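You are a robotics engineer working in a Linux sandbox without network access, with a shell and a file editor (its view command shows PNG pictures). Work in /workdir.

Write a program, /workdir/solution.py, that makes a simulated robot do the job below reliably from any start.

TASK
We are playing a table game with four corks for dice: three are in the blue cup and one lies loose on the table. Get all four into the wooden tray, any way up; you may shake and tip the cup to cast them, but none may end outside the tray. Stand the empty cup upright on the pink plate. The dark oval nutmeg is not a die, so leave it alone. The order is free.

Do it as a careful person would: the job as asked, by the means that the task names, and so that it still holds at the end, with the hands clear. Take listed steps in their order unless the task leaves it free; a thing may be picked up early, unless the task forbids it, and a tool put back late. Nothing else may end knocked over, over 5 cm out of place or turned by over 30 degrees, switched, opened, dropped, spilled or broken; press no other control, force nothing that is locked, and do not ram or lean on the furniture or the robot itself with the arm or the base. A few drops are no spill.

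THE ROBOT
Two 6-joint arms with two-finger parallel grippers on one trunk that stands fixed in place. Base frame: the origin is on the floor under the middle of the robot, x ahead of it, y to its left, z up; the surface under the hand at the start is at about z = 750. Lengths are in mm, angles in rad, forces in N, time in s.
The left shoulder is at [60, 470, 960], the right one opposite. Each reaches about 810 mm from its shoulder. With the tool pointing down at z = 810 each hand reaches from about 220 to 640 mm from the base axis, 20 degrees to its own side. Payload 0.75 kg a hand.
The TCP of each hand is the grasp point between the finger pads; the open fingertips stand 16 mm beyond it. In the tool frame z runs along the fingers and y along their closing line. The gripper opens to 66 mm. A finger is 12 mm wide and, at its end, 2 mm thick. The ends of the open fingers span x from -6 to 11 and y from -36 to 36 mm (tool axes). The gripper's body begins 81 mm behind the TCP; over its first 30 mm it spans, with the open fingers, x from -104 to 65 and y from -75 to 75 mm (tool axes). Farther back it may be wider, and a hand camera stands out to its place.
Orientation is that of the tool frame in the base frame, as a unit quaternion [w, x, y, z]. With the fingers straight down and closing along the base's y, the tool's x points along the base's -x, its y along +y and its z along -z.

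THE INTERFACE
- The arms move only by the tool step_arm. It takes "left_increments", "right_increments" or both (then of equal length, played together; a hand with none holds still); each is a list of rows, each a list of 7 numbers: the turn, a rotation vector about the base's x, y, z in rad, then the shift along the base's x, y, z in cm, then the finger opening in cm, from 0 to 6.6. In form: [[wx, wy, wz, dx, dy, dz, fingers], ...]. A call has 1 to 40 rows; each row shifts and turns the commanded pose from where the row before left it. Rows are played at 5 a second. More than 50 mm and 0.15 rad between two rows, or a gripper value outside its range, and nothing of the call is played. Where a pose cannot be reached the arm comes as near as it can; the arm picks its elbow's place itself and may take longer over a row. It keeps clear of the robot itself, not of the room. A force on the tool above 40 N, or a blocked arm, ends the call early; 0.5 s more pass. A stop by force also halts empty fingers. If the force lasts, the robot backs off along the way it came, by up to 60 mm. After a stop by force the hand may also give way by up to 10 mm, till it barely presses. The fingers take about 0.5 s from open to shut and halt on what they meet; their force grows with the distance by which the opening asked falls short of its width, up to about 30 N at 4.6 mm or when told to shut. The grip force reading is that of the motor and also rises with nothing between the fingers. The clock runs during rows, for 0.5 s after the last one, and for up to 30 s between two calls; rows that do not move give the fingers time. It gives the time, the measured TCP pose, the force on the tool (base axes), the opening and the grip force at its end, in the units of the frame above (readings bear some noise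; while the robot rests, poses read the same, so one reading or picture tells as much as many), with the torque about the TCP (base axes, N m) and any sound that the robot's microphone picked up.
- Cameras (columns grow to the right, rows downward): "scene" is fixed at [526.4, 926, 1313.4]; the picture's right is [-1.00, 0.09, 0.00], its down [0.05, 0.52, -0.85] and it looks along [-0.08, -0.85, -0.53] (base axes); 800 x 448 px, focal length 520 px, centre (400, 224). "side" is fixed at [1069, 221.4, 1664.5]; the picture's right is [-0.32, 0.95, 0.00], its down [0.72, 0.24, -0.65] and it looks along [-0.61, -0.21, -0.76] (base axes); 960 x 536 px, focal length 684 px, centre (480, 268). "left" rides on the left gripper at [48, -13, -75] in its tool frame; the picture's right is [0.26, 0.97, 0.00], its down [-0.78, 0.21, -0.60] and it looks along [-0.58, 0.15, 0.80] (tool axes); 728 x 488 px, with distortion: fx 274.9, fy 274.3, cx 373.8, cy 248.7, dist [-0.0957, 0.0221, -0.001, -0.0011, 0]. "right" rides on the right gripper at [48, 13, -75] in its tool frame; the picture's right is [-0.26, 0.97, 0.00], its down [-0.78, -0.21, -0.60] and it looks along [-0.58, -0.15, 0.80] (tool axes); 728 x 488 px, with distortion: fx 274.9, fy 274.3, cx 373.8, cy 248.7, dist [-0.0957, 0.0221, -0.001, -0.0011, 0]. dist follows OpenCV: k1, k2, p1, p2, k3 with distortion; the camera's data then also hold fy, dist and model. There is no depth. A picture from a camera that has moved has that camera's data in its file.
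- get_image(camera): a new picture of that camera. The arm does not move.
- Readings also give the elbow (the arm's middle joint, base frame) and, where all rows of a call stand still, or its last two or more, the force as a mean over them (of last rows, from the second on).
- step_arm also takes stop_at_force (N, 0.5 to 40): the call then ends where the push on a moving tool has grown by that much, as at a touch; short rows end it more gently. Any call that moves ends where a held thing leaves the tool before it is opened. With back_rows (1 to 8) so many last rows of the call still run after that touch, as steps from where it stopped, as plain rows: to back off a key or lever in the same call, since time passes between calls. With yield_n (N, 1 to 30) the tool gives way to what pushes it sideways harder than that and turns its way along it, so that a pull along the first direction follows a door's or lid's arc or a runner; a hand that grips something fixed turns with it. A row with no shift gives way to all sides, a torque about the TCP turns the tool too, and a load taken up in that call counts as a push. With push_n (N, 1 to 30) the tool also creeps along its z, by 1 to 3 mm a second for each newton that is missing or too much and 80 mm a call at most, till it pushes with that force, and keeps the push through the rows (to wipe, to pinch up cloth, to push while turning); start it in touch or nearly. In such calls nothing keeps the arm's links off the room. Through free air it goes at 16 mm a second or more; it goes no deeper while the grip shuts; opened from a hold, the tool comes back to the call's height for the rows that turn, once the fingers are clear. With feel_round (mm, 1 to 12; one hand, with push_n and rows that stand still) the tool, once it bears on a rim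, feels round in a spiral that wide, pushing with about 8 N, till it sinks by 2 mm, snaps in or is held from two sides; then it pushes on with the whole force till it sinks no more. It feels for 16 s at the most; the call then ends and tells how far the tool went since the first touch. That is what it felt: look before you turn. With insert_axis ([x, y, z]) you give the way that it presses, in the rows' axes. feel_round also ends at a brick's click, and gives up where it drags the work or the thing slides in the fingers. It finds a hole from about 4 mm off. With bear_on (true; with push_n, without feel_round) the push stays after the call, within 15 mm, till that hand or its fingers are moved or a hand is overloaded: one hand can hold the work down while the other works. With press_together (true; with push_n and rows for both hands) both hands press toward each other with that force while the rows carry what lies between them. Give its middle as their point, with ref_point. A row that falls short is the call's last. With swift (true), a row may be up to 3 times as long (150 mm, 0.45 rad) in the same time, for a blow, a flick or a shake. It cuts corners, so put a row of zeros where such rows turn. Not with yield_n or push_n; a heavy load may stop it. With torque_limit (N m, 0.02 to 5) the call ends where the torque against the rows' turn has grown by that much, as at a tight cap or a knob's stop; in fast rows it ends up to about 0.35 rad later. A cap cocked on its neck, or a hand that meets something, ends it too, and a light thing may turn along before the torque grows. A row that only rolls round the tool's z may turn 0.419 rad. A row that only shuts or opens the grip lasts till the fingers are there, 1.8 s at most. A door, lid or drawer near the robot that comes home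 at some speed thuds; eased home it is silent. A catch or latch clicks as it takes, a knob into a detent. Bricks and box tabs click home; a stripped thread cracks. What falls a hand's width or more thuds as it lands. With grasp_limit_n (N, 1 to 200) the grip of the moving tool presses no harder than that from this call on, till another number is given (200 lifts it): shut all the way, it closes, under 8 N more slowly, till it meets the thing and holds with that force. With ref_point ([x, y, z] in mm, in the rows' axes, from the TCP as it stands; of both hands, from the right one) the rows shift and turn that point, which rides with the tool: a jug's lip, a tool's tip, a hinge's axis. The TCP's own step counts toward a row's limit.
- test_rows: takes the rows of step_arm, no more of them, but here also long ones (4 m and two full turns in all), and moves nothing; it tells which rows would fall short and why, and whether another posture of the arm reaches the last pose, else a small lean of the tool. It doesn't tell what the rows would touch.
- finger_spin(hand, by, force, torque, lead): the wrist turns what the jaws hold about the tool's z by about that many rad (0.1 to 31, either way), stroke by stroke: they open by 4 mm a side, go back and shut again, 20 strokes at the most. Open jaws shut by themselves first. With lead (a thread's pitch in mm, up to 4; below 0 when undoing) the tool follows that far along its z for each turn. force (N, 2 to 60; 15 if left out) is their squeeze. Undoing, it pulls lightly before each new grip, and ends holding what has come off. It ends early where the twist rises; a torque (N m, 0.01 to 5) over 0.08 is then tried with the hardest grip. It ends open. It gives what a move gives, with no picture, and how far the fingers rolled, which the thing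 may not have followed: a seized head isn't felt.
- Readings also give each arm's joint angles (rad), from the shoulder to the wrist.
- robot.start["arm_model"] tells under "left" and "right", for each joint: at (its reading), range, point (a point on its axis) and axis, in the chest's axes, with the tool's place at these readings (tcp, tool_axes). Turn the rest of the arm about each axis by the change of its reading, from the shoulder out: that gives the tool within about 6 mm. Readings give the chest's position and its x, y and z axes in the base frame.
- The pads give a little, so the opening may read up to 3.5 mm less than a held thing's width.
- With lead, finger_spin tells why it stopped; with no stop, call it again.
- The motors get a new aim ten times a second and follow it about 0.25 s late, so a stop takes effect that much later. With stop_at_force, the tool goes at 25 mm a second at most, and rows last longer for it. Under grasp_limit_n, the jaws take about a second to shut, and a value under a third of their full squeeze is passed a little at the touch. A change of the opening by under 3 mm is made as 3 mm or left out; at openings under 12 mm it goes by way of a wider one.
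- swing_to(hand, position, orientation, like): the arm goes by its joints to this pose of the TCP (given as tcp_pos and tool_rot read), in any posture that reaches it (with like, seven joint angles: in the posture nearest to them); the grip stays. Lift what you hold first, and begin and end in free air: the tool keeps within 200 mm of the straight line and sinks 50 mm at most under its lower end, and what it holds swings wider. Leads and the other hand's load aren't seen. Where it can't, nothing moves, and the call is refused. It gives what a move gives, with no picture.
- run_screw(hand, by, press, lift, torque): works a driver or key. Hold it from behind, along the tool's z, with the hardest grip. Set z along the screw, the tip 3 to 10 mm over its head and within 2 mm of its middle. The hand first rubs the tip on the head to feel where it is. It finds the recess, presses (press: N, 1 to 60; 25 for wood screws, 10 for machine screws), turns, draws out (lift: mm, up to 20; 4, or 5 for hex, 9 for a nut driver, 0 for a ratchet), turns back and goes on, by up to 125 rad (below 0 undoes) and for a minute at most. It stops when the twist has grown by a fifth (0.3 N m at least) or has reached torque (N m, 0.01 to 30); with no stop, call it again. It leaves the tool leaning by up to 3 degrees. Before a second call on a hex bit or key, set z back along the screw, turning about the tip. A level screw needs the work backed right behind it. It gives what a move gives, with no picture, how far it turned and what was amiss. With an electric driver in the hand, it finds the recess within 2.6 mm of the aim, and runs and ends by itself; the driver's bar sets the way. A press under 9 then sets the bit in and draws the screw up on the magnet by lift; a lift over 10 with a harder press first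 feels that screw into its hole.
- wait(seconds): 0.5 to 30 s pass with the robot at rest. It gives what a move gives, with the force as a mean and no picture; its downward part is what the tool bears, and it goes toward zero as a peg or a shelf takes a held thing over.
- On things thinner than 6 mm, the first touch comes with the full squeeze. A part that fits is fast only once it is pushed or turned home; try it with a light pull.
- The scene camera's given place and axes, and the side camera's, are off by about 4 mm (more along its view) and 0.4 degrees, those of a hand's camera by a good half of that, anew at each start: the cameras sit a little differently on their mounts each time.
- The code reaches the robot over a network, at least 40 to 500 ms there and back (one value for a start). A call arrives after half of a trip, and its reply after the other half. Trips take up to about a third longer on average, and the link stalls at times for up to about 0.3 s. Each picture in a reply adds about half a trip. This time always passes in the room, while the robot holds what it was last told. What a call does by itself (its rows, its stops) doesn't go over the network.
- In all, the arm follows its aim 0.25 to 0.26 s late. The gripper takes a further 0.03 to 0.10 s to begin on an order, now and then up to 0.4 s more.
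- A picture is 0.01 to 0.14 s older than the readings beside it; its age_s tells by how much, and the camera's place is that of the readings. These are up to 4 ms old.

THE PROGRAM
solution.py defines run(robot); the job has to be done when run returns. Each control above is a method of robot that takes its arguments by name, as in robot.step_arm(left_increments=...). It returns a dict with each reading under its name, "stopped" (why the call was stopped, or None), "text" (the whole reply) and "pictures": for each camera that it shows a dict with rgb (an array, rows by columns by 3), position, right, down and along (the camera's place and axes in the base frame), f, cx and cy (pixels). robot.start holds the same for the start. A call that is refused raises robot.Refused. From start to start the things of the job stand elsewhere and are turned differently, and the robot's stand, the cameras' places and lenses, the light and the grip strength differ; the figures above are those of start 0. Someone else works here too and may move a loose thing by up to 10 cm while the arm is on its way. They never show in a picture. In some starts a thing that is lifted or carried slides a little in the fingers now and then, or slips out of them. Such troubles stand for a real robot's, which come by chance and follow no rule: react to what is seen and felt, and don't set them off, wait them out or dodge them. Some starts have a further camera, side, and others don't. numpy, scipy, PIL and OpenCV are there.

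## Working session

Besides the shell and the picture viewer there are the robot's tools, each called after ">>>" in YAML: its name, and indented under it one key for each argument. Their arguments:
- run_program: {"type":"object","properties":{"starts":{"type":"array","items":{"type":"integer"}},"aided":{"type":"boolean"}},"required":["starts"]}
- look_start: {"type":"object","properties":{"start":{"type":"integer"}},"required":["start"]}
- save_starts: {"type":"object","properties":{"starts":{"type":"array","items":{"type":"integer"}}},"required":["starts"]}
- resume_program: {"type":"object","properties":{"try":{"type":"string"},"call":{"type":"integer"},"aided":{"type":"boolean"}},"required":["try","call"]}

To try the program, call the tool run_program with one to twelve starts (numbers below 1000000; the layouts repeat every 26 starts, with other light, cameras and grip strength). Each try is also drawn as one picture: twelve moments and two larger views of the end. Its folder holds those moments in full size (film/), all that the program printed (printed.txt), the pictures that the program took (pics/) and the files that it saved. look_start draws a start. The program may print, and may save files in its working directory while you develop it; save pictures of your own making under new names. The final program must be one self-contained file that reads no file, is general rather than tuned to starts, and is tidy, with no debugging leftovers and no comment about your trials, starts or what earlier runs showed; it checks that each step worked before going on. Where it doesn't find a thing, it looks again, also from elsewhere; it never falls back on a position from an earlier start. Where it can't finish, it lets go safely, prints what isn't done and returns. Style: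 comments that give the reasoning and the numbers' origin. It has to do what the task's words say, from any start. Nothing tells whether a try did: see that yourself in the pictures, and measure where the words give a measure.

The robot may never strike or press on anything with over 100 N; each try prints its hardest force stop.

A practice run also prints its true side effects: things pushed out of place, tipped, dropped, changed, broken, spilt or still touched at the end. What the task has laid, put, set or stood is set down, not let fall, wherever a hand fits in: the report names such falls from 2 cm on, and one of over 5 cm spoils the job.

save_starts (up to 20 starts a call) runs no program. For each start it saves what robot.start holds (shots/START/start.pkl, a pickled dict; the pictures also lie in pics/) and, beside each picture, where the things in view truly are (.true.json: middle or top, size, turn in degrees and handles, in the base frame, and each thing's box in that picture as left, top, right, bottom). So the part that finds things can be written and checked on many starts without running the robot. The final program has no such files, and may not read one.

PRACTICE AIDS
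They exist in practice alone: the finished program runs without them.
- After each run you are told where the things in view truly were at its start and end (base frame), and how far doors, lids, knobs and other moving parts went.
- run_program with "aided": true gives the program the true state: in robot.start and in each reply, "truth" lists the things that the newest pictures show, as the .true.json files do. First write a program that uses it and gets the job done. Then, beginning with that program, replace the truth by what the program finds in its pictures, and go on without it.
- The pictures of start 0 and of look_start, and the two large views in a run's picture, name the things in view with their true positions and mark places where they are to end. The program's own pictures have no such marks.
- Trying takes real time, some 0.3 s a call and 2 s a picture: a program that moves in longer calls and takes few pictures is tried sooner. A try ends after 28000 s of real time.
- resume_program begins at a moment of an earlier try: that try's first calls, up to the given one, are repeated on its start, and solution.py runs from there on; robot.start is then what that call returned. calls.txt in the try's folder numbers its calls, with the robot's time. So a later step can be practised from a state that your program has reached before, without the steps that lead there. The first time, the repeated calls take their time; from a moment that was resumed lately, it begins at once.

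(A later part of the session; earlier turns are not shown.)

```bash
cd /workdir && cat src/d_job.py
```

```text
# ---------------------------------------------------------------- the job

# A way to hold the cup: the tool's place and rotation in the cup's frame, the width that is held, the
# opening for coming in, and the heights at which the cup's middle may be carried (none to drag it).
Grip = namedtuple("Grip", "place rotation width opening heights")


class Job:
    # The stand that bears the arms; its front edge overhangs the table.
    STAND = solid(list(product((-200, 172), (-610, 610), (775, 835))))
    # Where the handle is pinched, in the cup's frame. Along its top bar the pads bear on two
    # places far apart; across its outer bow they bear on one, about which the cup swivels.
    HOLD = np.array([59.5, 0.0, 58.0])
    # No part of the cup is over 103 from that hold, so it clears the tray however it sags.
    CARRY = TABLE + Tray.END + 103 + 12
    OPENING = 44.0  # leaves 11 on each side of a cork
    ATTEMPTS = 16  # two steps do the job; the rest are for mishaps

    def __init__(self, robot):
        self.robot = robot
        self.arms = self.left, self.right = Arm(robot, "left"), Arm(robot, "right")
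        self.fixed = [FixedCamera(name, picture) for name, picture in robot.start["pictures"].items()
                      if name not in ("left", "right")]
        self.world = World([*self.arms, *self.fixed])
        self.corks, self.empty, self.seen = [], None, set()  # what the last survey showed
        self.on_table = []  # places where something has stood, so the table is known to be there
        self.setbacks = 0  # steps that have failed since one last worked
        self.chance = np.random.default_rng(0)
        self.active = None  # the arm that is out over the table
        self.upright_tilt = None  # while the cup is held: the tool's tilt that keeps it upright

    # -- looking

    def look(self, camera):
        picture = self.robot.get_image(camera=camera.name)["pictures"][camera.name]
        if self.upright_tilt is None:
            return self.world.take_in(camera, picture)
        if camera is self.left:
            self.gauge_sag(picture)
        return self.world.take_in(camera, picture, self.held_cup())

    def confirm(self, kind, arm):
        """Look whether the tray or the plate has been moved, and to where."""
        if not any([kind in self.look(camera).seen for camera in (*self.fixed, arm)]):
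            raise Stuck(f"the {kind.__name__.lower()} is not to be seen")

    def use(self, arm):
        """Only one arm at a time is out; the other waits high above the stand's edge."""
        for other in self.arms:
            if other is not arm and self.active in (None, other):
                other.swing(Pose(other.polar(0.0, 270, 1080), 0.0))
        self.active = arm

    def overlook(self, arm, place, height, least_tilt):
        """Look at a place from that height, as steeply as the arm's reach and least_tilt allow."""
        self.use(arm)
        for tilt in np.arange(least_tilt, 1.0, 0.1):
            # The part of the picture that the fingers leave free is centred 0.15 ahead of their line.
            camera = turn([0, np.pi - tilt, 0]) @ arm.seat[0]
            radius = apart(place, arm.shoulder) - height * np.tan(tilt + 0.15) - camera[0]
            pose = Pose(arm.polar(arm.bearing(place), max(radius, 300), TABLE + height - camera[2]), tilt)
            if arm.reaches(pose):
                break
        arm.swing(pose)
        if arm.opening < 66:
            arm.grip(66)
        return self.look(arm)

    def viewpoints(self):
        """Arguments for overlook: first the tray and the cup, then the table from all round."""
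        def where(kind):
            return self.world.known[kind].place if kind in self.world.known else World.MIDDLE

        yield self.left, where(Tray) - 25 * heading(self.left.bearing(where(Tray))), 330, 0.5
        yield self.left, where(Cup), 300, 0.3
        yield self.right, where(Cup), 300, 0.22  # steep enough to see the cup's bottom
        # The fingers leave a band of the table in view that is 180 deep and 600 wide.
        for arm, bearings in ((self.right, (1.15, 0.5)), (self.left, (-0.3, -1.05))):
            for bearing, radius in product(bearings, (380, 520, 660, 800)):
                yield arm, arm.polar(bearing, radius, TABLE), 280, 0.3

    def survey(self):
        """Look the table over till the next step is plain. Gives that step, or None."""
        self.corks, self.empty, self.seen = [], None, set()
        if self.world.cup:
            self.world.cup.handle_support = 0.0
        for camera in self.fixed:
            self.look(camera)
        for count, viewpoint in enumerate(self.viewpoints()):
            view = self.overlook(*viewpoint)
            self.seen |= view.seen
            self.note_corks(self.world.corks(view))
            if Cup in view.seen:
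                self.world.find_handle(view)
                empty = self.world.cup_is_empty(view)
                self.empty = self.empty if empty is None else empty
            self.on_table += [place for kind in view.seen for place in self.world.known[kind].at(kind.FEET)]
            # No hand goes down before the loose cork is found, and both look at a cup that has fallen over.
            upright = Cup in self.seen and not self.world.cup.tilt
            step = self.next_step(4.0) if self.corks and count >= (1 if upright else 2) else None
            if step or not self.undone():
                return step
        return self.next_step(-1.0)  # as a last resort the fingers may brush what a cork lies against

    def note_corks(self, found):
        """Add those that no earlier view has shown; two views may place a cork 15 apart."""
        misses = np.array([[apart(cork.place, other.place) for other in self.corks] for cork in found], ndmin=2)
        pairs = zip(*linear_sum_assignment(np.minimum(misses, 30) ** 2))
        noted = [new for new, old in pairs if misses[new, old] < 30]
        self.corks += [cork for index, cork in enumerate(found) if index not in noted]

    # -- deciding

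    def loose_corks(self):
        return [cork for cork in self.corks if not self.world.tray or self.world.tray.room(cork.place) < 0]

    def cup_on_plate(self):
        # The plate's flat well has a radius of 60 and the cup's foot one of 20.
        cup = self.world.cup
        return {Cup, Plate} <= self.seen and not cup.tilt and apart(cup.place, self.world.plate.place) < 35

    def undone(self):
        inside = len(self.corks) - len(self.loose_corks())
        checks = [(inside >= 4, f"only {inside} of the 4 corks are seen in the tray"),
                  (not self.loose_corks(), "a cork lies outside the tray"),
                  (self.empty, "the cup is not seen to be empty"),
                  (self.cup_on_plate(), "the cup is not seen upright on the plate")]
        return [text for done, text in checks if not done]

    def steps(self, room):
        """The steps that can be taken now. Corks come first, so that the cup's moves can't knock them about."""
        if Tray not in self.seen:
            return
        for arm, cork in product(self.arms, self.loose_corks()):
            plan = self.plan_cork(arm, cork, room)
            if plan and self.cork_release(arm, cork, self.cork_grasp(arm, cork, *plan)):
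                yield partial(self.move_cork, arm, cork, plan, room)
        cup = self.world.cup
        if not {Cup, Plate} <= self.seen:
            return
        if not cup.tilt:
            if not cup.handle_support or self.empty is None or self.empty and self.cup_on_plate():
                return
            if tilt := self.plan_cup(cup, room):
                yield partial(self.move_cup, tilt)
        if plan := self.plan_shift(self.wall_grips(), self.standing_goals(), room):
            yield partial(self.shift_cup, *plan)
        if cup.tilt and (plan := self.plan_shift(self.foot_grips(), self.lying_goals(), room)):
            yield partial(self.shift_cup, *plan)

    def next_step(self, room):
        """The first step that can be taken, or a later one where that has failed twice running."""
        steps = list(islice(self.steps(room), 1 + self.setbacks // 2))
        return steps[-1] if steps else None

    def whim(self):
        """Noise on the plans' merits, so that a plan that keeps failing gives way to another."""
        return self.chance.normal(0, 4 * max(self.setbacks - 1, 0))

    def obstacles(self, *but):
        solids = [self.STAND]
        for thing in self.world.things + self.corks:
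            if thing not in but:
                solids += thing.solids()
                if thing is self.world.cup:
                    solids.append(thing.handle_solid())
        return solids

    def over_table(self, places):
        """The table's edges aren't known, but it is sure to span the places where things have stood."""
        return gaps(places, [solid([[x, y, z] for x, y, _ in self.on_table for z in (0, 2 * TABLE)])]) < 0

    def free_spots(self, radius, *but):
        """Places on the table with that much room, 35 or more apart; first those nearest to both arms."""
        spots, obstacles, chosen = grid(World.MIDDLE, 300, 12), self.obstacles(*but), []
        spots = spots[self.over_table(spots) & (self.world.surface(spots) == ON_TABLE)]
        for spot in sorted(spots, key=lambda spot: max(apart(spot, arm.shoulder) for arm in self.arms)):
            if all(apart(spot, other) >= 35 for other in chosen) and clearance(grid(spot + 12 * UP, radius, 5), obstacles) > 0:
                chosen.append(spot)
        return chosen

    # -- the loose corks

    def cork_grasp(self, arm, cork, yaw, tilt):
        """The cork's middle lies between the pads, with the fingertips 2 or more above the ground."""
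        rotation = turn(UP * yaw) @ turn([0, np.pi - tilt, 0])
        place = cork.place - rotation @ [2.5, 0, 7]
        tips = place + np.array([[10, y, 16] for y in (-self.OPENING / 2, self.OPENING / 2)]) @ rotation.T
        beside = self.world.surface(tips) == self.world.surface(cork.place)
        ground = self.world.ground(tips)[beside].max(initial=cork.place[2] - cork.rest_height)
        place -= rotation[:, 2] * max(0.0, ground + 2 - tips[0, 2]) / np.cos(tilt)
        return Pose(place, tilt, wrap(yaw - arm.bearing(place)))

    def plan_cork(self, arm, cork, least_room):
        """The yaw and tilt of the roomiest grasp within reach, or None."""
        under = self.world.plate if self.world.surface(cork.place) == ON_PLATE else None
        bearing, obstacles, plans = arm.bearing(cork.place), self.obstacles(cork, under), []
        skews = wrap(cork.yaw - bearing + np.arange(4) * np.pi / 2) if cork.lying else np.linspace(-1.2, 1.2, 9)
        for skew, tilt in product(skews[np.abs(skews) < 1.7], (0.15, 0.3, 0.45, 0.6, 0.75, 0.9)):
            grasp = self.cork_grasp(arm, cork, bearing + skew, tilt)
            poses = [arm.backed(grasp, *way) for way in ((0, 0), (40, 0), (110, 50), (0, 40), (0, 105))]
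            room = clearance(np.concatenate([arm.body(pose, self.OPENING) for pose in poses]), obstacles)
            if room > least_room:
                merit = min(room, 15) - 4 * abs(skew) - 10 * abs(tilt - 0.45) + self.whim()
                plans.append((merit, bearing + skew, tilt, poses))
        for _, yaw, tilt, poses in sorted(plans, key=first, reverse=True):
            # The wrist stays bent, so that the forearm doesn't spin on the way.
            if all(joints is not None and joints[4] > 0.2 for joints in map(arm.solve, poses)):
                return yaw, tilt
        return None

    def move_cork(self, arm, cork, plan, room):
        self.use(arm)
        self.corks.remove(cork)
        cork, grasp = self.pick_cork(arm, cork, plan, room)
        try:
            self.lay_cork(arm, cork, grasp)
        except Stuck:
            if arm.holding:
                arm.move(arm.backed(grasp, 0, 105), grasp)
            raise

    def pick_cork(self, arm, cork, plan, room):
        """Come in along the fingers, correcting the aim from each picture. Gives the cork and the grasp."""
        grasp = self.cork_grasp(arm, cork, *plan)
        arm.swing(arm.backed(grasp, 110, 50))
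        arm.opening = self.OPENING
        for back, reach in ((110, 40), (40, 8), (0, 8)):
            (arm.move if back else arm.settle)(arm.backed(grasp, back))
            before, cork = cork, self.world.follow(self.look(arm), cork, reach)
            if not cork:
                raise Stuck("the cork is not where it was seen")
            if back == 110 and (cork.lying or apart(cork.place, before.place) > 4):  # the first close view
                plan = self.plan_cork(arm, cork, room - 2)
                if not plan:
                    raise Stuck("the hand can't get at the cork")
            grasp = self.cork_grasp(arm, cork, *plan)
        if length(grasp.place - arm.place) > 3.5:
            arm.settle(grasp)
        arm.grip(0)
        if not 12 < arm.gap < 32:
            raise Stuck("the fingers missed the cork")
        self.on_table.append(cork.place)
        return cork, grasp

    def cork_release(self, arm, cork, grasp):
        """Where the left hand sets the cork into the tray, or the right one where the left can take it; or None."""
        tray, obstacles = self.world.tray, self.obstacles(cork)
        if arm is self.left:
            spots = grid(tray.place + Tray.FLOOR * UP, 260, 15)
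            spots = sorted(spots[tray.room(spots) > 60], key=lambda spot: apart(spot, cork.place) + apart(spot, arm.shoulder))
        else:
            spots = (spot for spot in self.free_spots(35, cork)
                     if apart(spot, cork.place) > 30 and self.plan_cork(self.left, Cork(spot + Cork.HALF * UP), 10.0))
        height = grasp.place[2] - cork.place[2] + cork.rest_height + 2
        for spot in spots:
            release = Pose(spot + height * UP, max(grasp.tilt, 0.45))
            if arm.reaches(release, arm.backed(release, 0, 100)) and clearance(arm.body(release, self.OPENING), obstacles) > 12:
                return release
        return None

    def lay_cork(self, arm, cork, grasp):
        above = arm.backed(grasp, 0, 105)  # the corks in the cup stand up to 88 high
        for _ in range(2):
            arm.move(above)
            self.confirm(Tray, arm)
            release = self.cork_release(arm, cork, grasp)
            if not release:
                raise Stuck("no free spot for the cork is within reach")
            above = arm.backed(release, 0, 100)
        if not arm.holding:
            raise Stuck("the cork slipped from the fingers")
        arm.move(above, release, speed=70)
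        arm.grip(40)
        arm.move(arm.backed(release, 40, 10), arm.backed(release, 80, 90))

    # -- the cup by its handle, with the left arm: only that one reaches over the tray

    def handle_grasp(self, cup, tilt):
        tcp = cup.at(self.HOLD)
        return Pose(tcp, tilt, wrap(cup.yaw + np.pi - self.left.bearing(tcp)))

    def facing_left(self, spot, aside=0.0):
< truncated lines 285-289 >
...f.world.plate.place + Plate.WELL * UP
        return sorted(grid(middle, 25, 8), key=lambda spot: apart(spot, middle))

    def cup_goal(self, spots, tilt):
        """The cup as it would stand on the first of these spots that is free and within reach, or None."""
        arm, obstacles = self.left, self.obstacles(self.world.cup, self.world.plate)
        for goal in map(self.facing_left, spots):
            pose = self.handle_grasp(goal, tilt)
            points = [arm.body(arm.backed(pose, back), self.OPENING) for back in (0, 25, 50)] + [goal.at(Cup.CORNERS)]
            if clearance(np.concatenate(points), obstacles) > 4 and arm.reaches(pose, arm.backed(pose, 0, 40)):
                return goal
        return None

    def plan_cup(self, cup, least_room):
        """The tool's tilt with which the hand gets at the handle, or None."""
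        arm, obstacles = self.left, self.obstacles(self.world.cup)
        for tilt in 1.2, 1.05:  # half a roll tips the cup by twice that, and corks slide out from 1.9 on
            poses = [arm.backed(self.handle_grasp(cup, tilt), *way) for way in ((90, 45), (45, 20), (0, 0), (0, 60))]
            if (abs(poses[2].skew) < 0.9 and arm.reaches(*poses)
                    and clearance(np.concatenate([arm.body(pose, self.OPENING) for pose in poses]), obstacles) > least_room
                    and (not self.empty or self.cup_goal(self.plate_spots(), tilt))):
                return tilt
        return None

    def move_cup(self, tilt):
        home = self.pick_cup(self.left, partial(self.handle_grasp, tilt=tilt), 2 * Cup.TUBE, self.OPENING, 0.5)
        self.upright_tilt = tilt
        try:
            self.lift_cup()
            if not self.empty:
                self.cast()
            self.stand_cup()
        except Stuck:
            if self.left.holding:
                self.lift_cup()
                self.set_down(home, tilt)
            raise

    def pick_cup(self, arm, grasp_for, width, opening, slope):
        """Come in along the fingers and down a slope, correcting the aim from each picture. Gives the cup."""
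        self.use(arm)
        cup = self.world.cup
        arm.swing(arm.backed(grasp_for(cup), 90, 90 * slope + 45))
        arm.opening = opening
        for back in (90, 45, 0):
            (arm.move if back else arm.settle)(arm.backed(grasp_for(cup), back, back * slope))
            before = cup.middle
            if Cup not in self.look(arm).seen or self.world.cup is not cup or apart(cup.middle, before) > 15:
                raise Stuck("the cup is not where it was seen")
        if length(grasp_for(cup).place - arm.place) > 2.5:
            arm.settle(grasp_for(cup))
        arm.grip(width + 8, 0)  # in two goes, so that the fingers meet the cup slowly
        if not arm.holding or abs(arm.gap - width) > 7:
            raise Stuck("the fingers missed the cup")
        self.world.forget(Cup)
        self.seen.discard(Cup)
        return cup

    def held_cup(self, sag=0.0, twist=0.0):
        """The cup as it hangs from the unrolled hand."""
        arm = self.left
        cup = HeldCup(yaw=arm.bearing(arm.place) + arm.pose.skew + np.pi + twist,
                      tilt=arm.pose.tilt - self.upright_tilt - sag)
        cup.state[:3] = arm.place - cup.at(self.HOLD)
        return cup

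    def gauge_sag(self, picture):
        """Find how far the cup has swivelled between the fingers."""
        view = self.left.view(picture)
        self.left.locate(view)
        support, sag = max((view.support(self.held_cup(sag, twist))[0], sag)
                           for sag, twist in product(np.arange(-20, 30) * 0.04, (-0.05, 0.0, 0.05)))
        if support > World.LOST and abs(sag) > 0.1:  # less than that is the fit's own error
            self.upright_tilt += sag

    def upright(self, place):
        """The pose with the TCP at place that keeps the held cup upright, as far as the wrist allows."""
        return Pose(place, min(self.upright_tilt, 1.6))

    def lift_cup(self):
        arm = self.left
        start = arm.pose._replace(place=arm.place)
        if start.place[2] < self.CARRY - 60 and not start.roll:
            arm.move(arm.backed(start, 0, 25), speed=40)
            self.look(arm)
        high = arm.polar(arm.bearing(start.place), min(apart(start.place, arm.shoulder), 680), self.CARRY)
        arm.move(self.upright(high), speed=60)
        self.look(arm)

    def cast_pose(self):
        """Where to roll the cup over: as low as clears the tray, and aimed at its middle."""
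        arm, tray = self.left, self.world.tray
        places = grid(tray.place, 220, 10)
        ahead = unit((places - arm.shoulder) * [1, 1, 0])
        # The corks come to rest about 20 ahead of the TCP and 30 to 130 to its left.
        landing = places + 20 * ahead + 75 * np.cross(UP, ahead)
        cost = apart(landing, tray.place) + 5 * np.maximum(apart(places, arm.shoulder) - 670, 0)
        best = np.argmin(cost + 5 * np.maximum(85 - tray.room(places + self.HOLD[0] * ahead), 0))
        if tray.room(landing[best]) < 40:
            raise Stuck("the tray is out of reach")
        corners = (self.held_cup().at(Cup.CORNERS) - arm.place) @ arm.rotation(arm.pose)
        obstacles = self.obstacles()
        for z in np.arange(self.CARRY - 70, self.CARRY + 30, 5):
            pose = self.upright(np.r_[places[best, :2], z])
            swept = np.concatenate([np.r_[arm.body(rolled, arm.gap), corners @ arm.rotation(rolled).T + pose.place]
                                    for rolled in (pose._replace(roll=roll) for roll in np.linspace(0, -2.8, 12))])
            if clearance(swept, obstacles) > 15 and swept[:, 2].min() > TABLE + Tray.FLOOR + 2 * Cork.HALF + 8:
                break
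        return pose

    def cast(self):
        arm = self.left
        for _ in range(2):
            self.confirm(Tray, arm)
            pose = self.cast_pose()
            arm.move(arm.backed(pose, 0, self.CARRY - pose.place[2]), speed=80)
        tipped = pose._replace(roll=-2.8)  # just short of the wrist's stop
        arm.move(pose, tipped, arm.backed(tipped, 0, self.CARRY - pose.place[2]), speed=80)
        self.lift_cup()

    def stand_cup(self):
        """Come in along the arm's line, where the hand's camera keeps the plate in view."""
        arm = self.left
        for short, up in ((140, 110), (40, 40), (0, 0)):
            self.confirm(Plate, arm)
            tilt = min(self.upright_tilt, 1.33)  # beyond that the camera under the hand comes within 15 of the table
            goal = self.cup_goal(self.plate_spots(), tilt) or self.cup_goal(self.free_spots(50), tilt)
            if not goal:
                raise Stuck("no free spot for the cup is within reach")
            if short:
                place = goal.at(self.HOLD + [short, 0, up])
                arm.move(self.upright(place))
        self.set_down(goal, tilt)

    def set_down(self, goal, tilt):
        """Land the cup on the lowest edge of its foot, rock it level about that edge, and let go."""
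        arm, release, lean = self.left, self.handle_grasp(goal, tilt), tilt - self.upright_tilt
        edge = goal.at(np.array([np.sign(lean) * Cup.FOOT, 0, 0]))
        landing = release._replace(place=edge + turn(lean * goal.rotation[:, 1]) @ (release.place - edge))
        arm.move(arm.backed(landing, 0, max(arm.place[2] - landing.place[2] - 15, 20)), speed=60)
        arm.move(landing, arm.backed(release, 0, -1), speed=30)
        arm.grip(14, 40)
        self.upright_tilt = None
        self.world.learn(goal)
        arm.move(arm.backed(release, 50, 5), arm.backed(release, 110, 90))

    # -- a cup that has fallen over, or whose handle is out of reach

    @staticmethod
    def wall_grips():
        """Pinches 7 under the rim, well away from the handle, to stand the cup up."""
        for angle, lean, roll in product(np.arange(3, 14) * np.pi / 8, np.linspace(-0.8, 0.8, 5), (-1.57, 1.57)):
            wall = turn(UP * angle) @ turn([0, 0.165, 0])  # the upper cone's slope
            place = (Cup.RADIUS - 1.3) * heading(angle) + Cup.HEIGHT * UP - 7 * wall[:, 2]
            yield 8 * abs(lean), Grip(place, wall @ turn([np.pi + lean, 0, 0]) @ turn(UP * roll), 5.0, 28.0, (95, 145))

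    def foot_grips(self):
        """Level grips across the foot, to drag a lying cup round. They are too weak to lift it."""
        for lean, roll in product((0.9, 1.15, 1.4), (0, np.pi)):
            rotation = turn(-UP * self.world.cup.spin) @ turn([0, lean, 0]) @ turn(UP * roll)
            yield -8 * lean, Grip(2 * UP - rotation @ [3, 0, 8], rotation, 44.0, 66.0, ())

    def standing_goals(self):
        """Ways to stand the cup; each further step that it will then need costs 100."""
        cup, plate = self.world.cup, self.plate_spots()[0]
        obstacles = self.obstacles(cup, self.world.plate)
        for spot, aside in product([plate, *self.free_spots(55, cup)[:4]], np.arange(-7, 9) * np.pi / 8):
            goal = self.facing_left(spot, aside)
            if clearance(goal.at(Cup.SHELL), obstacles) > 8:
                if spot is plate and (self.empty or len(self.corks) >= 4):
                    yield 0, goal
                else:
                    yield (100 if self.plan_cup(goal, 8.0) else 200) + 20 * abs(aside), goal

    def lying_goals(self):
        """Ways to leave the cup lying close by, best with its mouth toward the nearer arm."""
        cup, obstacles = self.world.cup, self.obstacles(self.world.cup)
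        middles = grid(cup.middle, 65, 30)
        for middle in middles[self.over_table(middles) | (apart(middles, cup.middle) < 1)]:
            nearer = min(self.arms, key=lambda arm: apart(middle, arm.shoulder))
            for yaw in cup.yaw + np.array([-2.4, -1.8, -1.2, -0.6, 0.6, 1.2, 1.8, 2.4]):
                goal = TippedCup(cup.place, yaw, cup.tilt, cup.spin)
                goal.state[:3] += middle - goal.middle
                room = clearance(goal.at(130 * UP)[None], obstacles)  # in front of the mouth
                yield 30 * abs(wrap(yaw + np.pi - nearer.bearing(middle))) - min(room, 40), goal

    def hand_room(self, arm, poses, opening, obstacles):
        """The hand's clearance. All but the fingers also stay above the nutmeg's 17, wherever that lies."""
        points = np.array([arm.body(pose, opening) for pose in poses])
        fingers = length(points[0] - poses[0].place) < 40
        heights = points[..., 2] - self.world.ground(points) - np.where(fingers, 0, 17)
        return min(clearance(points.reshape(-1, 3), obstacles), heights.min())

    @staticmethod
    def grip_pose(arm, grip, cup, *near):
        return arm.pose_for(cup.at(grip.place), cup.rotation @ grip.rotation, *near)

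    def plan_shift(self, grips, goals, least_room):
        """Grips and goals come with costs. Gives the cheapest arm and grip that work, and the goals; or None."""
        cup, plans = self.world.cup, []
        goals = sorted(((cost + 3 * length(turn_vector(goal.rotation @ cup.rotation.T)), goal) for cost, goal in goals),
                       key=first)
        obstacles = self.obstacles(cup) + [cup.handle_solid()]
        for (grip_cost, grip), arm in product(grips, self.arms):
            poses = [arm.backed(self.grip_pose(arm, grip, cup), *way) for way in ((0, 0), (45, 0), (90, 0), (90, 45))]
            room = self.hand_room(arm, poses, grip.opening, obstacles)
            if room > least_room and arm.follows(poses):
                grip_cost += self.whim() - min(room, 12)
                plans += [(grip_cost + cost, arm, grip, goal) for cost, goal in goals]
        for _, arm, grip, goal in sorted(plans, key=first):
            if self.shift_path(arm, grip, cup, goal):
                return arm, grip, [goal for _, goal in goals]
        return None

    def shift_path(self, arm, grip, cup, goal):
        """Poses from grasp to release, or None. The cup turns the shortest way, so its mouth never sinks."""
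        if not arm.reaches(self.grip_pose(arm, grip, goal)):
            return None
        swing, obstacles = turn_vector(goal.rotation @ cup.rotation.T), self.obstacles(cup)
        for height in grip.heights or [cup.middle[2] - TABLE + 1]:
            poses, gaps_left = [self.grip_pose(arm, grip, cup)], []
            for share in np.linspace(0, 1, 9):
                # It shifts sooner than it turns, to come clear of what it lay against.
                middle = np.r_[(goal.middle + (1 - share) ** 2 * (cup.middle - goal.middle))[:2], TABLE + height]
                rotation = turn(share * swing) @ cup.rotation
                poses.append(arm.pose_for(middle + rotation @ (grip.place - Cup.MIDDLE), rotation @ grip.rotation, poses[-1]))
                gaps_left.append(clearance(middle + (Cup.SHELL - Cup.MIDDLE) @ rotation.T, obstacles))
            poses.append(self.grip_pose(arm, grip, goal, poses[-1]))
            way = [*poses, arm.backed(poses[-1], 60)]
            if (min(gaps_left) > min(gaps_left[0] - 2, 6) and self.hand_room(arm, way[2:], grip.opening, obstacles) > 2
                    and arm.follows(way)):
                return poses
        return None

    def shift_cup(self, arm, grip, goals):
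        cup = self.pick_cup(arm, partial(self.grip_pose, arm, grip), grip.width, grip.opening, 0.0)
        for goal in goals:
            if path := self.shift_path(arm, grip, cup, goal):
                break
        else:
            raise Stuck("the cup can't be turned from this grasp")
        try:
            arm.move(*path[1:-1], speed=60)
            arm.move(arm.backed(path[-1], 0, -1), speed=30)
        except Stuck:
            if arm.holding and grip.heights:
                arm.move(path[1], path[0], speed=40)
            raise
        arm.grip(grip.width + 8, grip.opening)
        self.world.learn(goal)
        arm.move(arm.backed(path[-1], 60))
        arm.retreat(self.CARRY)

    # -- the whole

    def draw_back(self):
        """Open the working hand and raise it clear of everything."""
        arm, self.upright_tilt = self.active, None
        if arm and arm.place[2] < self.CARRY + 20:
            if arm.opening < 20:
                arm.grip(min(arm.gap + 20, 66))
            arm.retreat(self.CARRY)

    def do(self):
        for _ in range(self.ATTEMPTS):
            try:
                if self.setbacks:
                    self.draw_back()
                step = self.survey()
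                if not step:
                    break
                step()
                self.setbacks = 0
            except Stuck as stuck:
                print(f"Trying again: {stuck}")
                self.setbacks += 1
                if self.setbacks > 6:
                    break
        try:
            self.draw_back()
            self.use(None)
        except Stuck as stuck:
            print(f"The hands could not be parked: {stuck}")
        print("Not done: " + "; ".join(self.undone()) if self.undone() else "Done.")


def run(robot):
    Job(robot).do()
```

```bash
cd /workdir && cat src/a_vision.py
```

```text
"""Get four corks into the tray and stand the empty cup on the plate.

The loose cork is picked up and set down in the tray. The cup is wider than the jaws,
so it is pinched by its handle, rolled over low above the tray and stood on the plate.

Things are found by fitting their known outlines to edges in the pictures. The same fit
tells where the hand truly is, which the motors' readings miss by up to 3 cm, and a Kalman
filter carries that from picture to picture. After each step the table is looked over
again, and what is seen decides the next step.

Lengths are in mm and angles in rad, in the base frame unless noted.
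"""
from collections import namedtuple
from functools import partial
from itertools import islice, product
from operator import itemgetter

import cv2
import numpy as np
from scipy.linalg import block_diag
from scipy.optimize import linear_sum_assignment
from scipy.spatial import ConvexHull
from scipy.spatial.transform import Rotation

UP = np.array([0.0, 0.0, 1.0])
TABLE = 750.0
ON_TABLE, IN_TRAY, ON_PLATE = range(3)
first = itemgetter(0)


class Stuck(Exception):
    """A step did not work; the message tells which."""


# ---------------------------------------------------------------- geometry

def turn(vector):
    return cv2.Rodrigues(np.asarray(vector, float))[0]


def turn_vector(matrix):
    return Rotation.from_matrix(matrix).as_rotvec()


def length(v):
    return np.linalg.norm(v, axis=-1)


def unit(v):
    return v / (length(v)[..., None] + 1e-9)


def apart(a, b):
    """Level distance."""
    return length((a - b)[..., :2])


def wrap(angle):
    return (angle + np.pi) % (2 * np.pi) - np.pi


def heading(angle):
    return np.stack([np.cos(angle), np.sin(angle), np.zeros_like(angle)], -1)


def spokes(count):
    return heading(np.arange(count) * 2 * np.pi / count)


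def grid(middle, reach, step):
    """Level grid of places within reach of middle."""
    ticks = np.arange(-(reach // step), reach // step + 1) * step
    shifts = np.stack(np.meshgrid(ticks, ticks, [0.0]), -1).reshape(-1, 3)
    return middle + shifts[length(shifts) <= reach]


def solid(corners):
    """A convex body, as the planes of its faces."""
    return np.unique(ConvexHull(np.array(corners, float)).equations.round(4), axis=0)


def placed(faces, rotation, origin):
    normals = faces[:, :3] @ rotation.T
    return np.c_[normals, faces[:, 3] - normals @ origin]


def gaps(points, solids):
    """Lower bound of the gap between each point and the solids."""
    return np.min([(points @ faces[:, :3].T + faces[:, 3]).max(-1) for faces in solids], 0, initial=np.inf)


def clearance(points, solids):
    return gaps(points, solids).min()


def hidden(points, eye, solids):
    """Which points a solid hides. Solids are shrunk by 1.5 so as not to hide their own edges."""
    result = np.zeros(len(points), bool)
    for faces in solids:
        at_point = points @ faces[:, :3].T + faces[:, 3] + 1.5
        slope = (eye - points) @ faces[:, :3].T
        cut = -at_point / np.where(slope == 0, 1e-9, slope)
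        enters = np.where(slope < 0, cut, 0).max(1, initial=0)
        result |= enters < np.where(slope >= 0, cut, 1).min(1, initial=1)
    return result


# ---------------------------------------------------------------- outlines

# Colour cues, as weights on log RGB: their steps across an edge depend on neither
# exposure nor colour cast. PINK is balanced to read alike on light and on brown wood.
LIGHT = np.array([0.4, 0.5, 0.1])
BLUE = np.array([-1.0, 0.0, 1.0])
PINK = np.array([1.0, -1.55, 0.55])
TAN = np.array([0.5, 0.5, -1.0])

# An outline is an array of edge points. Each has a place, the edge's direction there,
# the side toward which its colour cue drops, and that cue.
POINT, ALONG, OUTWARD, CUE = range(4)


def edge_points(*fields):
    return np.stack(np.broadcast_arrays(*fields), -2).astype(float)


def line(a, b, outward, cue, step):
    a, b = np.array(a, float), np.array(b, float)
    count = max(2, int(length(b - a) / step))
    return edge_points(a + np.outer((np.arange(count) + 0.5) / count, b - a), unit(b - a), outward, cue)


def ring(radius, z, count, cue):
    out = spokes(count)
    return edge_points(out * radius + z * UP, np.cross(UP, out), out, cue)


def flanks(low, high, eye, cue):
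    """The two lines where a cone between two (radius, z) turns away from the eye."""
    slope = (high[0] - low[0]) / (high[1] - low[1])
    cosine = (low[0] + slope * (eye[2] - low[1])) / max(length(eye[:2]), 1e-6)
    if abs(cosine) > 0.95:
        return []
    sides = heading(np.arctan2(eye[1], eye[0]) + np.array([1, -1]) * np.arccos(cosine))
    return [line(out * low[0] + UP * low[1], out * high[0] + UP * high[1], out - slope * UP, cue, 4)
            for out in sides]


def near_side(rim, slope, eye):
    """Which points of a cone's rim lie on the part of its wall that faces the eye."""
    return np.sum((rim[:, OUTWARD] - slope * UP) * (eye - rim[:, POINT]), 1) > 0


class Thing:
    """A rigid thing. State: its place, its yaw, its tilt toward that yaw, and its spin about its own z.

    All sizes were measured in calibrated pictures.
    """
    shapes = ()
    FEET = np.zeros((1, 3))  # points that the table is sure to bear
    DOUBT = (40.0, 40.0, 1.0, 0.3, 0.0, 0.0)  # of a newly found thing: it stands on a known level
    DRIFT = (0.7, 0.7, 0.1, 0.002, 0.0, 0.0)  # from one picture to the next

    def __init__(self, place=(0, 0, 0), yaw=0.0, tilt=0.0, spin=0.0):
        self.state = np.array([*place, yaw, tilt, spin], float)

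    place = property(lambda self: self.state[:3].copy())
    yaw = property(lambda self: self.state[3])
    tilt = property(lambda self: self.state[4])
    spin = property(lambda self: self.state[5])

    @property
    def rotation(self):
        return turn(UP * self.yaw) @ turn([0, self.tilt, 0]) @ turn(UP * self.spin)

    @property
    def turn_axes(self):
        """The axes of yaw, tilt and spin, as columns."""
        return np.c_[UP, heading(self.yaw + np.pi / 2), self.rotation[:, 2]]

    def at(self, points):
        """From the thing's own frame to the base frame."""
        return points @ self.rotation.T + self.place

    def solids(self):
        return [placed(shape, self.rotation, self.place) for shape in self.shapes]

    def outline(self, eye):
        rotation = self.rotation
        edges = np.concatenate(self.edges((eye - self.place) @ rotation))
        edges[:, :CUE] = edges[:, :CUE] @ rotation.T
        edges[:, POINT] += self.place
        return edges

    def likely(self, view, places):
        """A quick test that spares most places the comparison with the outline."""
        return view.shows(view.project(places))


def solids_of(things):
    return [faces for thing in things if thing for faces in thing.solids()]


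class Plate(Thing):
    RADIUS, HEIGHT = 88.0, 13.5
    FLAT, WELL = 60.0, 7.0  # radius and height of its flat middle
    shapes = [solid(np.r_[spokes(16) * FLAT, spokes(16) * RADIUS + HEIGHT * UP])]

    def level(self, places):
        return np.interp(apart(places, self.place), (self.FLAT, self.RADIUS), (self.WELL, self.HEIGHT))

    def edges(self, eye):
        return [ring(self.RADIUS, self.HEIGHT, 48, PINK)]

    def likely(self, view, places):
        inner, outer = (view.colours(places[:, None] + spokes(8) * r + self.HEIGHT * UP) @ PINK for r in (65, 115))
        return np.median(inner, 1) > np.median(outer, 1) + 0.04


class Cup(Thing):
    """Its origin is the middle of the foot, and its yaw points along the handle."""
    DRIFT = (0.7, 0.7, 0.1, 0.02, 0.0, 0.0)
    RADIUS, HEIGHT, FOOT, TUBE = 42.8, 65.7, 20.0, 3.4
    BELLY, MIDDLE = (36.5, 28.0), HEIGHT / 2 * UP
    HANDLE = np.array([[46, 0, 57.5], [54, 0, 57.5], [62, 0, 53], [64.5, 0, 43], [60, 0, 33]])
    CORNERS = np.r_[spokes(20) * FOOT, spokes(20) * BELLY[0] + BELLY[1] * UP, spokes(20) * RADIUS + HEIGHT * UP]
    SHELL = np.r_[CORNERS, HANDLE]
    shapes = [solid(CORNERS)]
    handle_shape = solid(list(product((35, 70), (-4, 4), (22, 61))))
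    NEAR_RIM = ring(RADIUS, HEIGHT, 48, LIGHT + 0.5 * BLUE)  # the lit rim against the duller outer wall
    handle_support = 0.0  # how well the handle has shown; 0 where it hasn't

    @property
    def middle(self):
        return self.at(self.MIDDLE)

    def handle_solid(self):
        return placed(self.handle_shape, self.rotation, self.place)

    def edges(self, eye):
        rim = ring(self.RADIUS, self.HEIGHT, 48, BLUE)
        near = near_side(rim, 0.1, eye)
        if eye[2] > self.HEIGHT + 8:
            rim[near] = self.NEAR_RIM[near]
        else:
            rim = rim[near]
            rim[:, OUTWARD] = UP
        parts = [rim] + flanks(self.BELLY, (self.RADIUS - 0.5, self.HEIGHT), eye, BLUE - 0.3 * LIGHT)
        return parts + self.handle_edges(eye) if self.handle_support and not self.tilt else parts

    def handle_edges(self, eye):
        parts = []
        for a, b in zip(self.HANDLE, self.HANDLE[1:]):
            side = unit(np.cross(b - a, eye - a)) * self.TUBE
            parts += [line(a + s, b + s, s, BLUE, 3) for s in (side, -side)]
        edges = np.concatenate(parts)
        # Against the cup it has no edge, and right beside the cup's outline it would borrow that.
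        edges = edges[~hidden(edges[:, POINT], 2 * edges[:, POINT] - eye, [self.shapes[0] - [0, 0, 0, 5]])]
        return [edges if len(edges) >= 9 else edges[:0]]  # a few stray points would latch on to the rim

    def likely(self, view, places):
        inner, outer = (view.colours(places[:, None] + spokes(8) * r + self.HEIGHT * UP) @ BLUE for r in (30, 90))
        steep = unit(view.eye - places - self.HEIGHT * UP)[:, 2] > 0.3  # a flatter view leaves the distance open
        return steep & (np.median(inner, 1) > np.maximum(np.median(outer, 1) + 0.2, 0.05))


class Handle(Cup):
    """The handle alone, to find which way it points."""
    POINTS = 22  # of its whole outline

    def edges(self, eye):
        return self.handle_edges(eye)


class HeldCup(Cup):
    """In the air no shadow blurs the foot, which shows best how the cup leans."""
    NECK = (22.0, 7.0)

    def edges(self, eye):
        foot = ring(self.FOOT, 0.0, 60, BLUE - 0.3 * LIGHT)
        foot = foot[near_side(foot, 0.0, eye) == (eye[2] > 0)]
        foot[:, OUTWARD] = -UP
        return super().edges(eye) + [foot] + flanks(self.NECK, self.BELLY, eye, BLUE - 0.3 * LIGHT)


class TippedCup(HeldCup):
    """A cup that has fallen over, or that leans on something."""
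    DOUBT = (40.0, 40.0, 4.0, 0.3, 0.2, 0.3)
    DRIFT = (0.7, 0.7, 0.3, 0.02, 0.02, 0.02)
    TILTS = (0.45, 0.75, 1.04, 1.41)  # twice propped on something; on its lower cone; on its upper one
    NEAR_RIM = ring(Cup.RADIUS - 2, Cup.HEIGHT, 48, -LIGHT)  # the dark inside against the lit outer wall

    @classmethod
    def resting(cls, yaw, tilt):
        """The cup that lies so, with its middle above the origin. A handle that doesn't show is on top."""
        cup = cls(yaw=yaw, tilt=tilt)
        return cls(-np.r_[cup.middle[:2], cup.at(cls.CORNERS)[:, 2].min()], yaw, tilt, np.pi)

    def likely(self, view, places):
        inner, outer = (view.colours(places[:, None] + 36 * UP + r * spokes(8) @ view.axes) @ BLUE for r in (18, 60))
        sight = view.eye - places - 36 * UP
        whole = (unit(sight)[:, 2] > 0.3) & (length(sight) > 170)  # from nearer, too little shows to tell how it lies
        return whole & (np.median(inner, 1) > np.maximum(np.median(outer, 1) + 0.2, 0.0))


class Tray(Thing):
    """Its long side lies along its yaw. The end walls rise to a crest in the middle."""
    LONG, WIDE, WALL = 229.2, 153.8, 9.8  # half length, half width, wall thickness
    FLOOR, SIDE, END, CREST = 9.0, 43.3, 60.7, 81.0  # three heights, half width of the crest
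    FEET = np.array(list(product((-180, 180), (-110, 110), [0])))
    shapes = ([solid(list(product((-229, 229), (s * 144, s * 154), (0, 43)))) for s in (1, -1)]
              + [solid([[s * x, t * y, z] for x in (219, 229) for t in (1, -1)
                        for y, z in ((154, 0), (154, 43), (81, 61))]) for s in (1, -1)])

    def edges(self, eye):
        # Light comes from above, so every upright face is darker than the level one it meets.
        parts = []
        for out, (far, half) in zip(spokes(4), [(self.LONG, self.WIDE), (self.WIDE, self.LONG)] * 2):
            frame = np.array([out, np.cross(UP, out), UP])
            inner, span = far - self.WALL, half - self.WALL
            top = [(-span, self.SIDE), (span, self.SIDE)]
            if far == self.LONG:
                top[1:1] = [(-self.CREST, self.END), (self.CREST, self.END)]
            runs = []
            if eye @ out > far + 15:
                runs = [(far, top, -UP, LIGHT), (far, [(-half, 0), (half, 0)], out, -LIGHT)]
            elif eye @ out < inner - 15:
                runs = [(inner, top, -UP, LIGHT), (far, top, out + UP, TAN - 0.5 * LIGHT),
                        (inner, [(-span, self.FLOOR), (span, self.FLOOR)], UP, LIGHT)]
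            for depth, corners, outward, cue in runs:
                points = np.array([(depth, *corner) for corner in corners]) @ frame
                parts += [line(a, b, outward, cue, 14) for a, b in zip(points, points[1:])]
        return parts

    def room(self, places):
        """How far the places lie within the inner walls; below zero outside."""
        local = np.abs((places - self.place) @ self.rotation)
        return np.minimum(self.LONG - local[..., 0], self.WIDE - local[..., 1]) - self.WALL


class Cork(Thing):
    """A blunt cone about its middle; with tilt 0 the wide end is up.

    Its outline is faint against wood, so it is found by its shading instead.
    """
    WIDE, NARROW, HALF = 11.0, 8.7, 14.0
    LYING = np.pi / 2 - (WIDE - NARROW) / (2 * HALF)
    shapes = [solid(np.r_[spokes(20) * NARROW - HALF * UP, spokes(20) * WIDE + HALF * UP])]
    # Measured steps in log RGB to a face that looks up: from the table, the tray's floor, the plate.
    TONES = np.array([[-0.13, -0.17, -0.29], [0.17, 0.22, 0.20], [0.31, 0.50, 0.18]])
    SIDE = np.array([0.48, 0.44, 0.42])  # an upright face has this share of that face's RGB

    @property
    def lying(self):
        return abs(self.tilt - self.LYING) < 0.5

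    @property
    def rest_height(self):
        return (self.WIDE + self.NARROW) / 2 if self.lying else self.HALF

    def render(self, eye, surface, step, blur):
        """The cork and a margin of ground, on a grid across the line of sight.

        Gives the grid's points from the middle, their log RGB against lit ground, their weights,
        and which of them are on the cork.
        """
        sight = unit(self.place - eye)
        across = unit(np.cross(sight, [1.0, 0.0, 0.0]))
        ticks = np.arange(-24.0, 25.0)
        points = np.stack(np.meshgrid(ticks, ticks), -1) @ [across, np.cross(sight, across)]
        rays, faces = self.place + points - eye, self.solids()[0]
        slope = rays @ faces[:, :3].T
        cut = -(faces @ [*eye, 1]) / np.where(slope == 0, 1e-9, slope)
        enters = np.where(slope < 0, cut, 0)
        hit = enters.max(-1) < np.where(slope >= 0, cut, np.inf).min(-1)
        shade = np.log(self.SIDE + (1 - self.SIDE) * np.maximum(faces[enters.argmax(-1), 2:3], -0.05))
        # Its shadow falls to an unknown side; on average it darkens the ground by 0.4 and fades within 10.
        ground = self.place + points + rays * ((-self.rest_height - points[..., 2]) / rays[..., 2])[..., None]
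        shadow = np.exp(-np.maximum(gaps(ground + self.rest_height * UP, [faces]), -5) / 7)
        colours = np.where(hit[..., None], self.TONES[surface] + shade, -0.4 * shadow[..., None])
        margin = cv2.distanceTransform(np.uint8(~hit), cv2.DIST_L2, 3) < 5
        weights = np.where(hit, 1.0, margin / (1 + 6 * shadow))[::step, ::step]
        keep = weights > 0
        colours = cv2.GaussianBlur(colours, (0, 0), blur)[::step, ::step]
        return points[::step, ::step][keep], colours[keep], weights[keep] / weights.sum(), hit[::step, ::step][keep]


class Fingers(Thing):
    """In the tool frame: the two straight edges of each finger that its hand's camera sees."""
    DOUBT = (3.0, 3.0, 3.0, 0.0, 0.0, 0.0)
    # Cross-sections of a finger: z, span in x, thickness.
    SECTIONS = ((16, (-4, 10), 3), (-15, (-13, 15), 16), (-35, (-20, 20), 32), (-60, (-28, 26), 42))
    EDGE_ENDS = np.array([[9.2, 2, 13], [14.9, 14.3, -15], [-2.5, 0.2, 13], [-17.8, 4.4, -30]])

    def __init__(self, gap):
        super().__init__()
        self.gap = gap

    def corners(self, side):
        return [[x, side * (self.gap / 2 + y), z]
                for z, span, thickness in self.SECTIONS for x in span for y in (0, thickness)]

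    def edges(self, eye):
        parts = []
        for side in (1, -1):
            a, b, c, d = (self.EDGE_ENDS + [0, self.gap / 2, 0]) * [1, side, 1]
            parts += [line(a, b, [1, side, 0.5], -LIGHT, 2.5), line(c, d, [0, -side, 0], -LIGHT, 3.5)]
        return parts


# ---------------------------------------------------------------- pictures

class View:
    """A picture, with the best present guess of where its camera was."""

    def __init__(self, picture):
        rgb = np.asarray(picture["rgb"], np.float32)
        self.log = np.log(cv2.GaussianBlur(rgb, (0, 0), 0.7) + 20)  # 20 tames the grain in the dark
        self.size = np.array(rgb.shape[1::-1])
        self.eye = np.array(picture["position"], float)
        self.axes = np.array([picture[key] for key in ("right", "down", "along")], float)
        self.focal = np.array([picture["f"], picture.get("fy", picture["f"])])
        self.centre = np.array([picture["cx"], picture["cy"]])
        self.dist = np.array(picture.get("dist", np.zeros(5)), float)
        self.free = np.zeros(rgb.shape[:2], bool)
        self.free[3:-3, 3:-3] = True

    def covered(self, solids, margin=0.0):
        """Mask of the pixels that these solids cover when grown by margin."""
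        coarse = np.stack(np.meshgrid(*(np.arange(1.5, n, 4) for n in self.size)), -1)
        mask = hidden(self.eye + 2000 * self.rays(coarse), self.eye, [faces - [0, 0, 0, margin] for faces in solids])
        return cv2.resize(mask.reshape(coarse.shape[:2]).astype(np.float32), tuple(self.size)) > 0.5

    def project(self, points):
        local = (points - self.eye) @ self.axes.T
        flat = np.clip(local[..., :2] / np.maximum(local[..., 2:], 1.0), -4, 4)
        k1, k2, p1, p2, k3 = self.dist
        r2 = np.sum(flat * flat, -1, keepdims=True)
        gain = 1 + r2 * (k1 + r2 * (k2 + r2 * k3)) + 2 * (flat @ [p2, p1])[..., None]
        return (flat * gain + r2 * [p2, p1]) * self.focal + self.centre

    def rays(self, pixels):
        flat = (np.reshape(pixels, (-1, 1, 2)) - self.centre) / self.focal
        flat = cv2.undistortPoints(flat, np.eye(3), self.dist)[:, 0]
        return np.c_[flat, np.ones(len(flat))] @ self.axes

    def scale(self, place):
        """Pixels a mm."""
        return self.focal[0] / max((place - self.eye) @ self.axes[2], 30.0)

    def lookup(self, mask, pixels):
        index = np.clip(np.rint(pixels), 0, self.size - 1).astype(int)
        return mask[index[..., 1], index[..., 0]]

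    def shows(self, pixels):
        return self.lookup(self.free, pixels)

    def sample(self, pixels):
        """Log RGB at a table of pixels; in chunks, since remap takes under 32768 rows."""
        return np.concatenate([cv2.remap(self.log, chunk.astype(np.float32), None, cv2.INTER_LINEAR,
                                         borderMode=cv2.BORDER_REPLICATE)
                               for chunk in np.array_split(pixels, 1 + len(pixels) // 30000)])

    def colours(self, points):
        return self.sample(self.project(points))

    def visible(self, thing, others=()):
        """The part of a thing's outline that should show, and its share of the whole."""
        edges = thing.outline(self.eye)
        edges = edges[~hidden(edges[:, POINT], self.eye, thing.solids())]
        solids = solids_of(other for other in others if other is not thing)
        seen = self.shows(self.project(edges[:, POINT])) & ~hidden(edges[:, POINT], self.eye, solids)
        return edges[seen], seen.sum() / max(len(seen), 1)

    def normals(self, edges):
        """Pixels of the edge points, and the direction across each in which its cue drops."""
        pixels = self.project(edges[:, POINT])
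        along, outward = (self.project(edges[:, POINT] + 0.5 * unit(edges[:, k])) - pixels for k in (ALONG, OUTWARD))
        normals = unit(along)[:, ::-1] * [1, -1]
        return pixels, normals * np.sign(np.sum(normals * outward, 1, keepdims=True))

    def measure(self, edges, spread):
        """Look for each edge point within about spread pixels.

        Gives how many pixels off it lies, how sure that is (0 to 1), and the pixels
        that it moves for each mm along x, y and z.
        """
        pixels, normals = self.normals(edges)
        reach = np.ceil(2.5 * spread) + 2
        steps = np.arange(-reach, reach + 0.1, 0.5)
        cue = np.einsum("nsc,nc->ns", self.sample(pixels[:, None] + normals[:, None] * steps[:, None]), edges[:, CUE])
        drop = np.maximum(cue[:, :-4] - cue[:, 4:], 0)  # over two pixels
        before, drop, after, steps = drop[:, :-2], drop[:, 1:-1], drop[:, 2:], steps[3:-3]
        peaks = drop * (drop >= np.maximum(before, after))
        best = np.arange(len(edges)), np.argmax(peaks ** 2 * np.exp(-0.5 * (steps / spread) ** 2), 1)
        bend = np.maximum(2 * drop[best] - before[best] - after[best], 1e-6)
        offsets = steps[best[1]] + np.clip(0.25 * (after[best] - before[best]) / bend, -0.5, 0.5)
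        moved = self.project(edges[:, None, POINT] + 0.1 * np.eye(3)) - pixels[:, None]
        # Wood grain makes steps of about 0.03, the things' edges of 0.1 and more.
        return offsets, np.minimum(peaks[best] / 0.1, 1) ** 2, np.einsum("nkc,nc->nk", moved, normals) / 0.1

    def support(self, thing, others=()):
        """The share of a thing's showing outline that has an edge under it, and the share that shows."""
        edges, share = self.visible(thing, others)
        if len(edges) < 8:
            return 0.0, 0.0
        slack = 1.0 + 0.7 * self.scale(thing.place)  # a pixel of blur and 0.7 mm of model error
        offsets, sure, _ = self.measure(edges, slack)
        return float(np.mean(sure * np.exp(-0.5 * (offsets / slack) ** 2))), share

    def cells(self, places):
        """Groups of places with nearly the same line of sight, from which a thing looks the same."""
        cells = np.floor(places[:, :2] / (0.2 * length(places - self.eye).min(initial=np.inf))) @ [1000, 1]
        return [cells == cell for cell in np.unique(cells)]

    def sweep(self, thing, places, step):
        """Rough score, up to 1, of the thing's outline at each place of a grid with this step."""
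        scores = np.zeros(len(places))
        for members in self.cells(places):
            thing.state[:3] = places[members].mean(0)
            edges = thing.outline(self.eye)
            edges = edges[~hidden(edges[:, POINT], self.eye, thing.solids())]
            edges = edges[::1 + len(edges) // 60]
            if len(edges) < 8:
                continue
            across = self.normals(edges)[1] * max(1.2, 0.6 * step * self.scale(thing.place))
            pixels = self.project(edges[:, POINT] + (places[members] - thing.place)[:, None])
            scores[members] = self.agreement(pixels, across, edges[:, CUE])
        return scores

    def agreement(self, pixels, across, cues):
        """For each row of outline pixels, how well the cues drop across them."""
        drop = np.sum((self.sample(pixels - across) - self.sample(pixels + across)) * cues, -1)
        seen = self.shows(pixels)
        return np.sum(seen * np.clip(drop / 0.25, -0.5, 1), 1) / np.maximum(seen.sum(1), 0.6 * len(cues))
```

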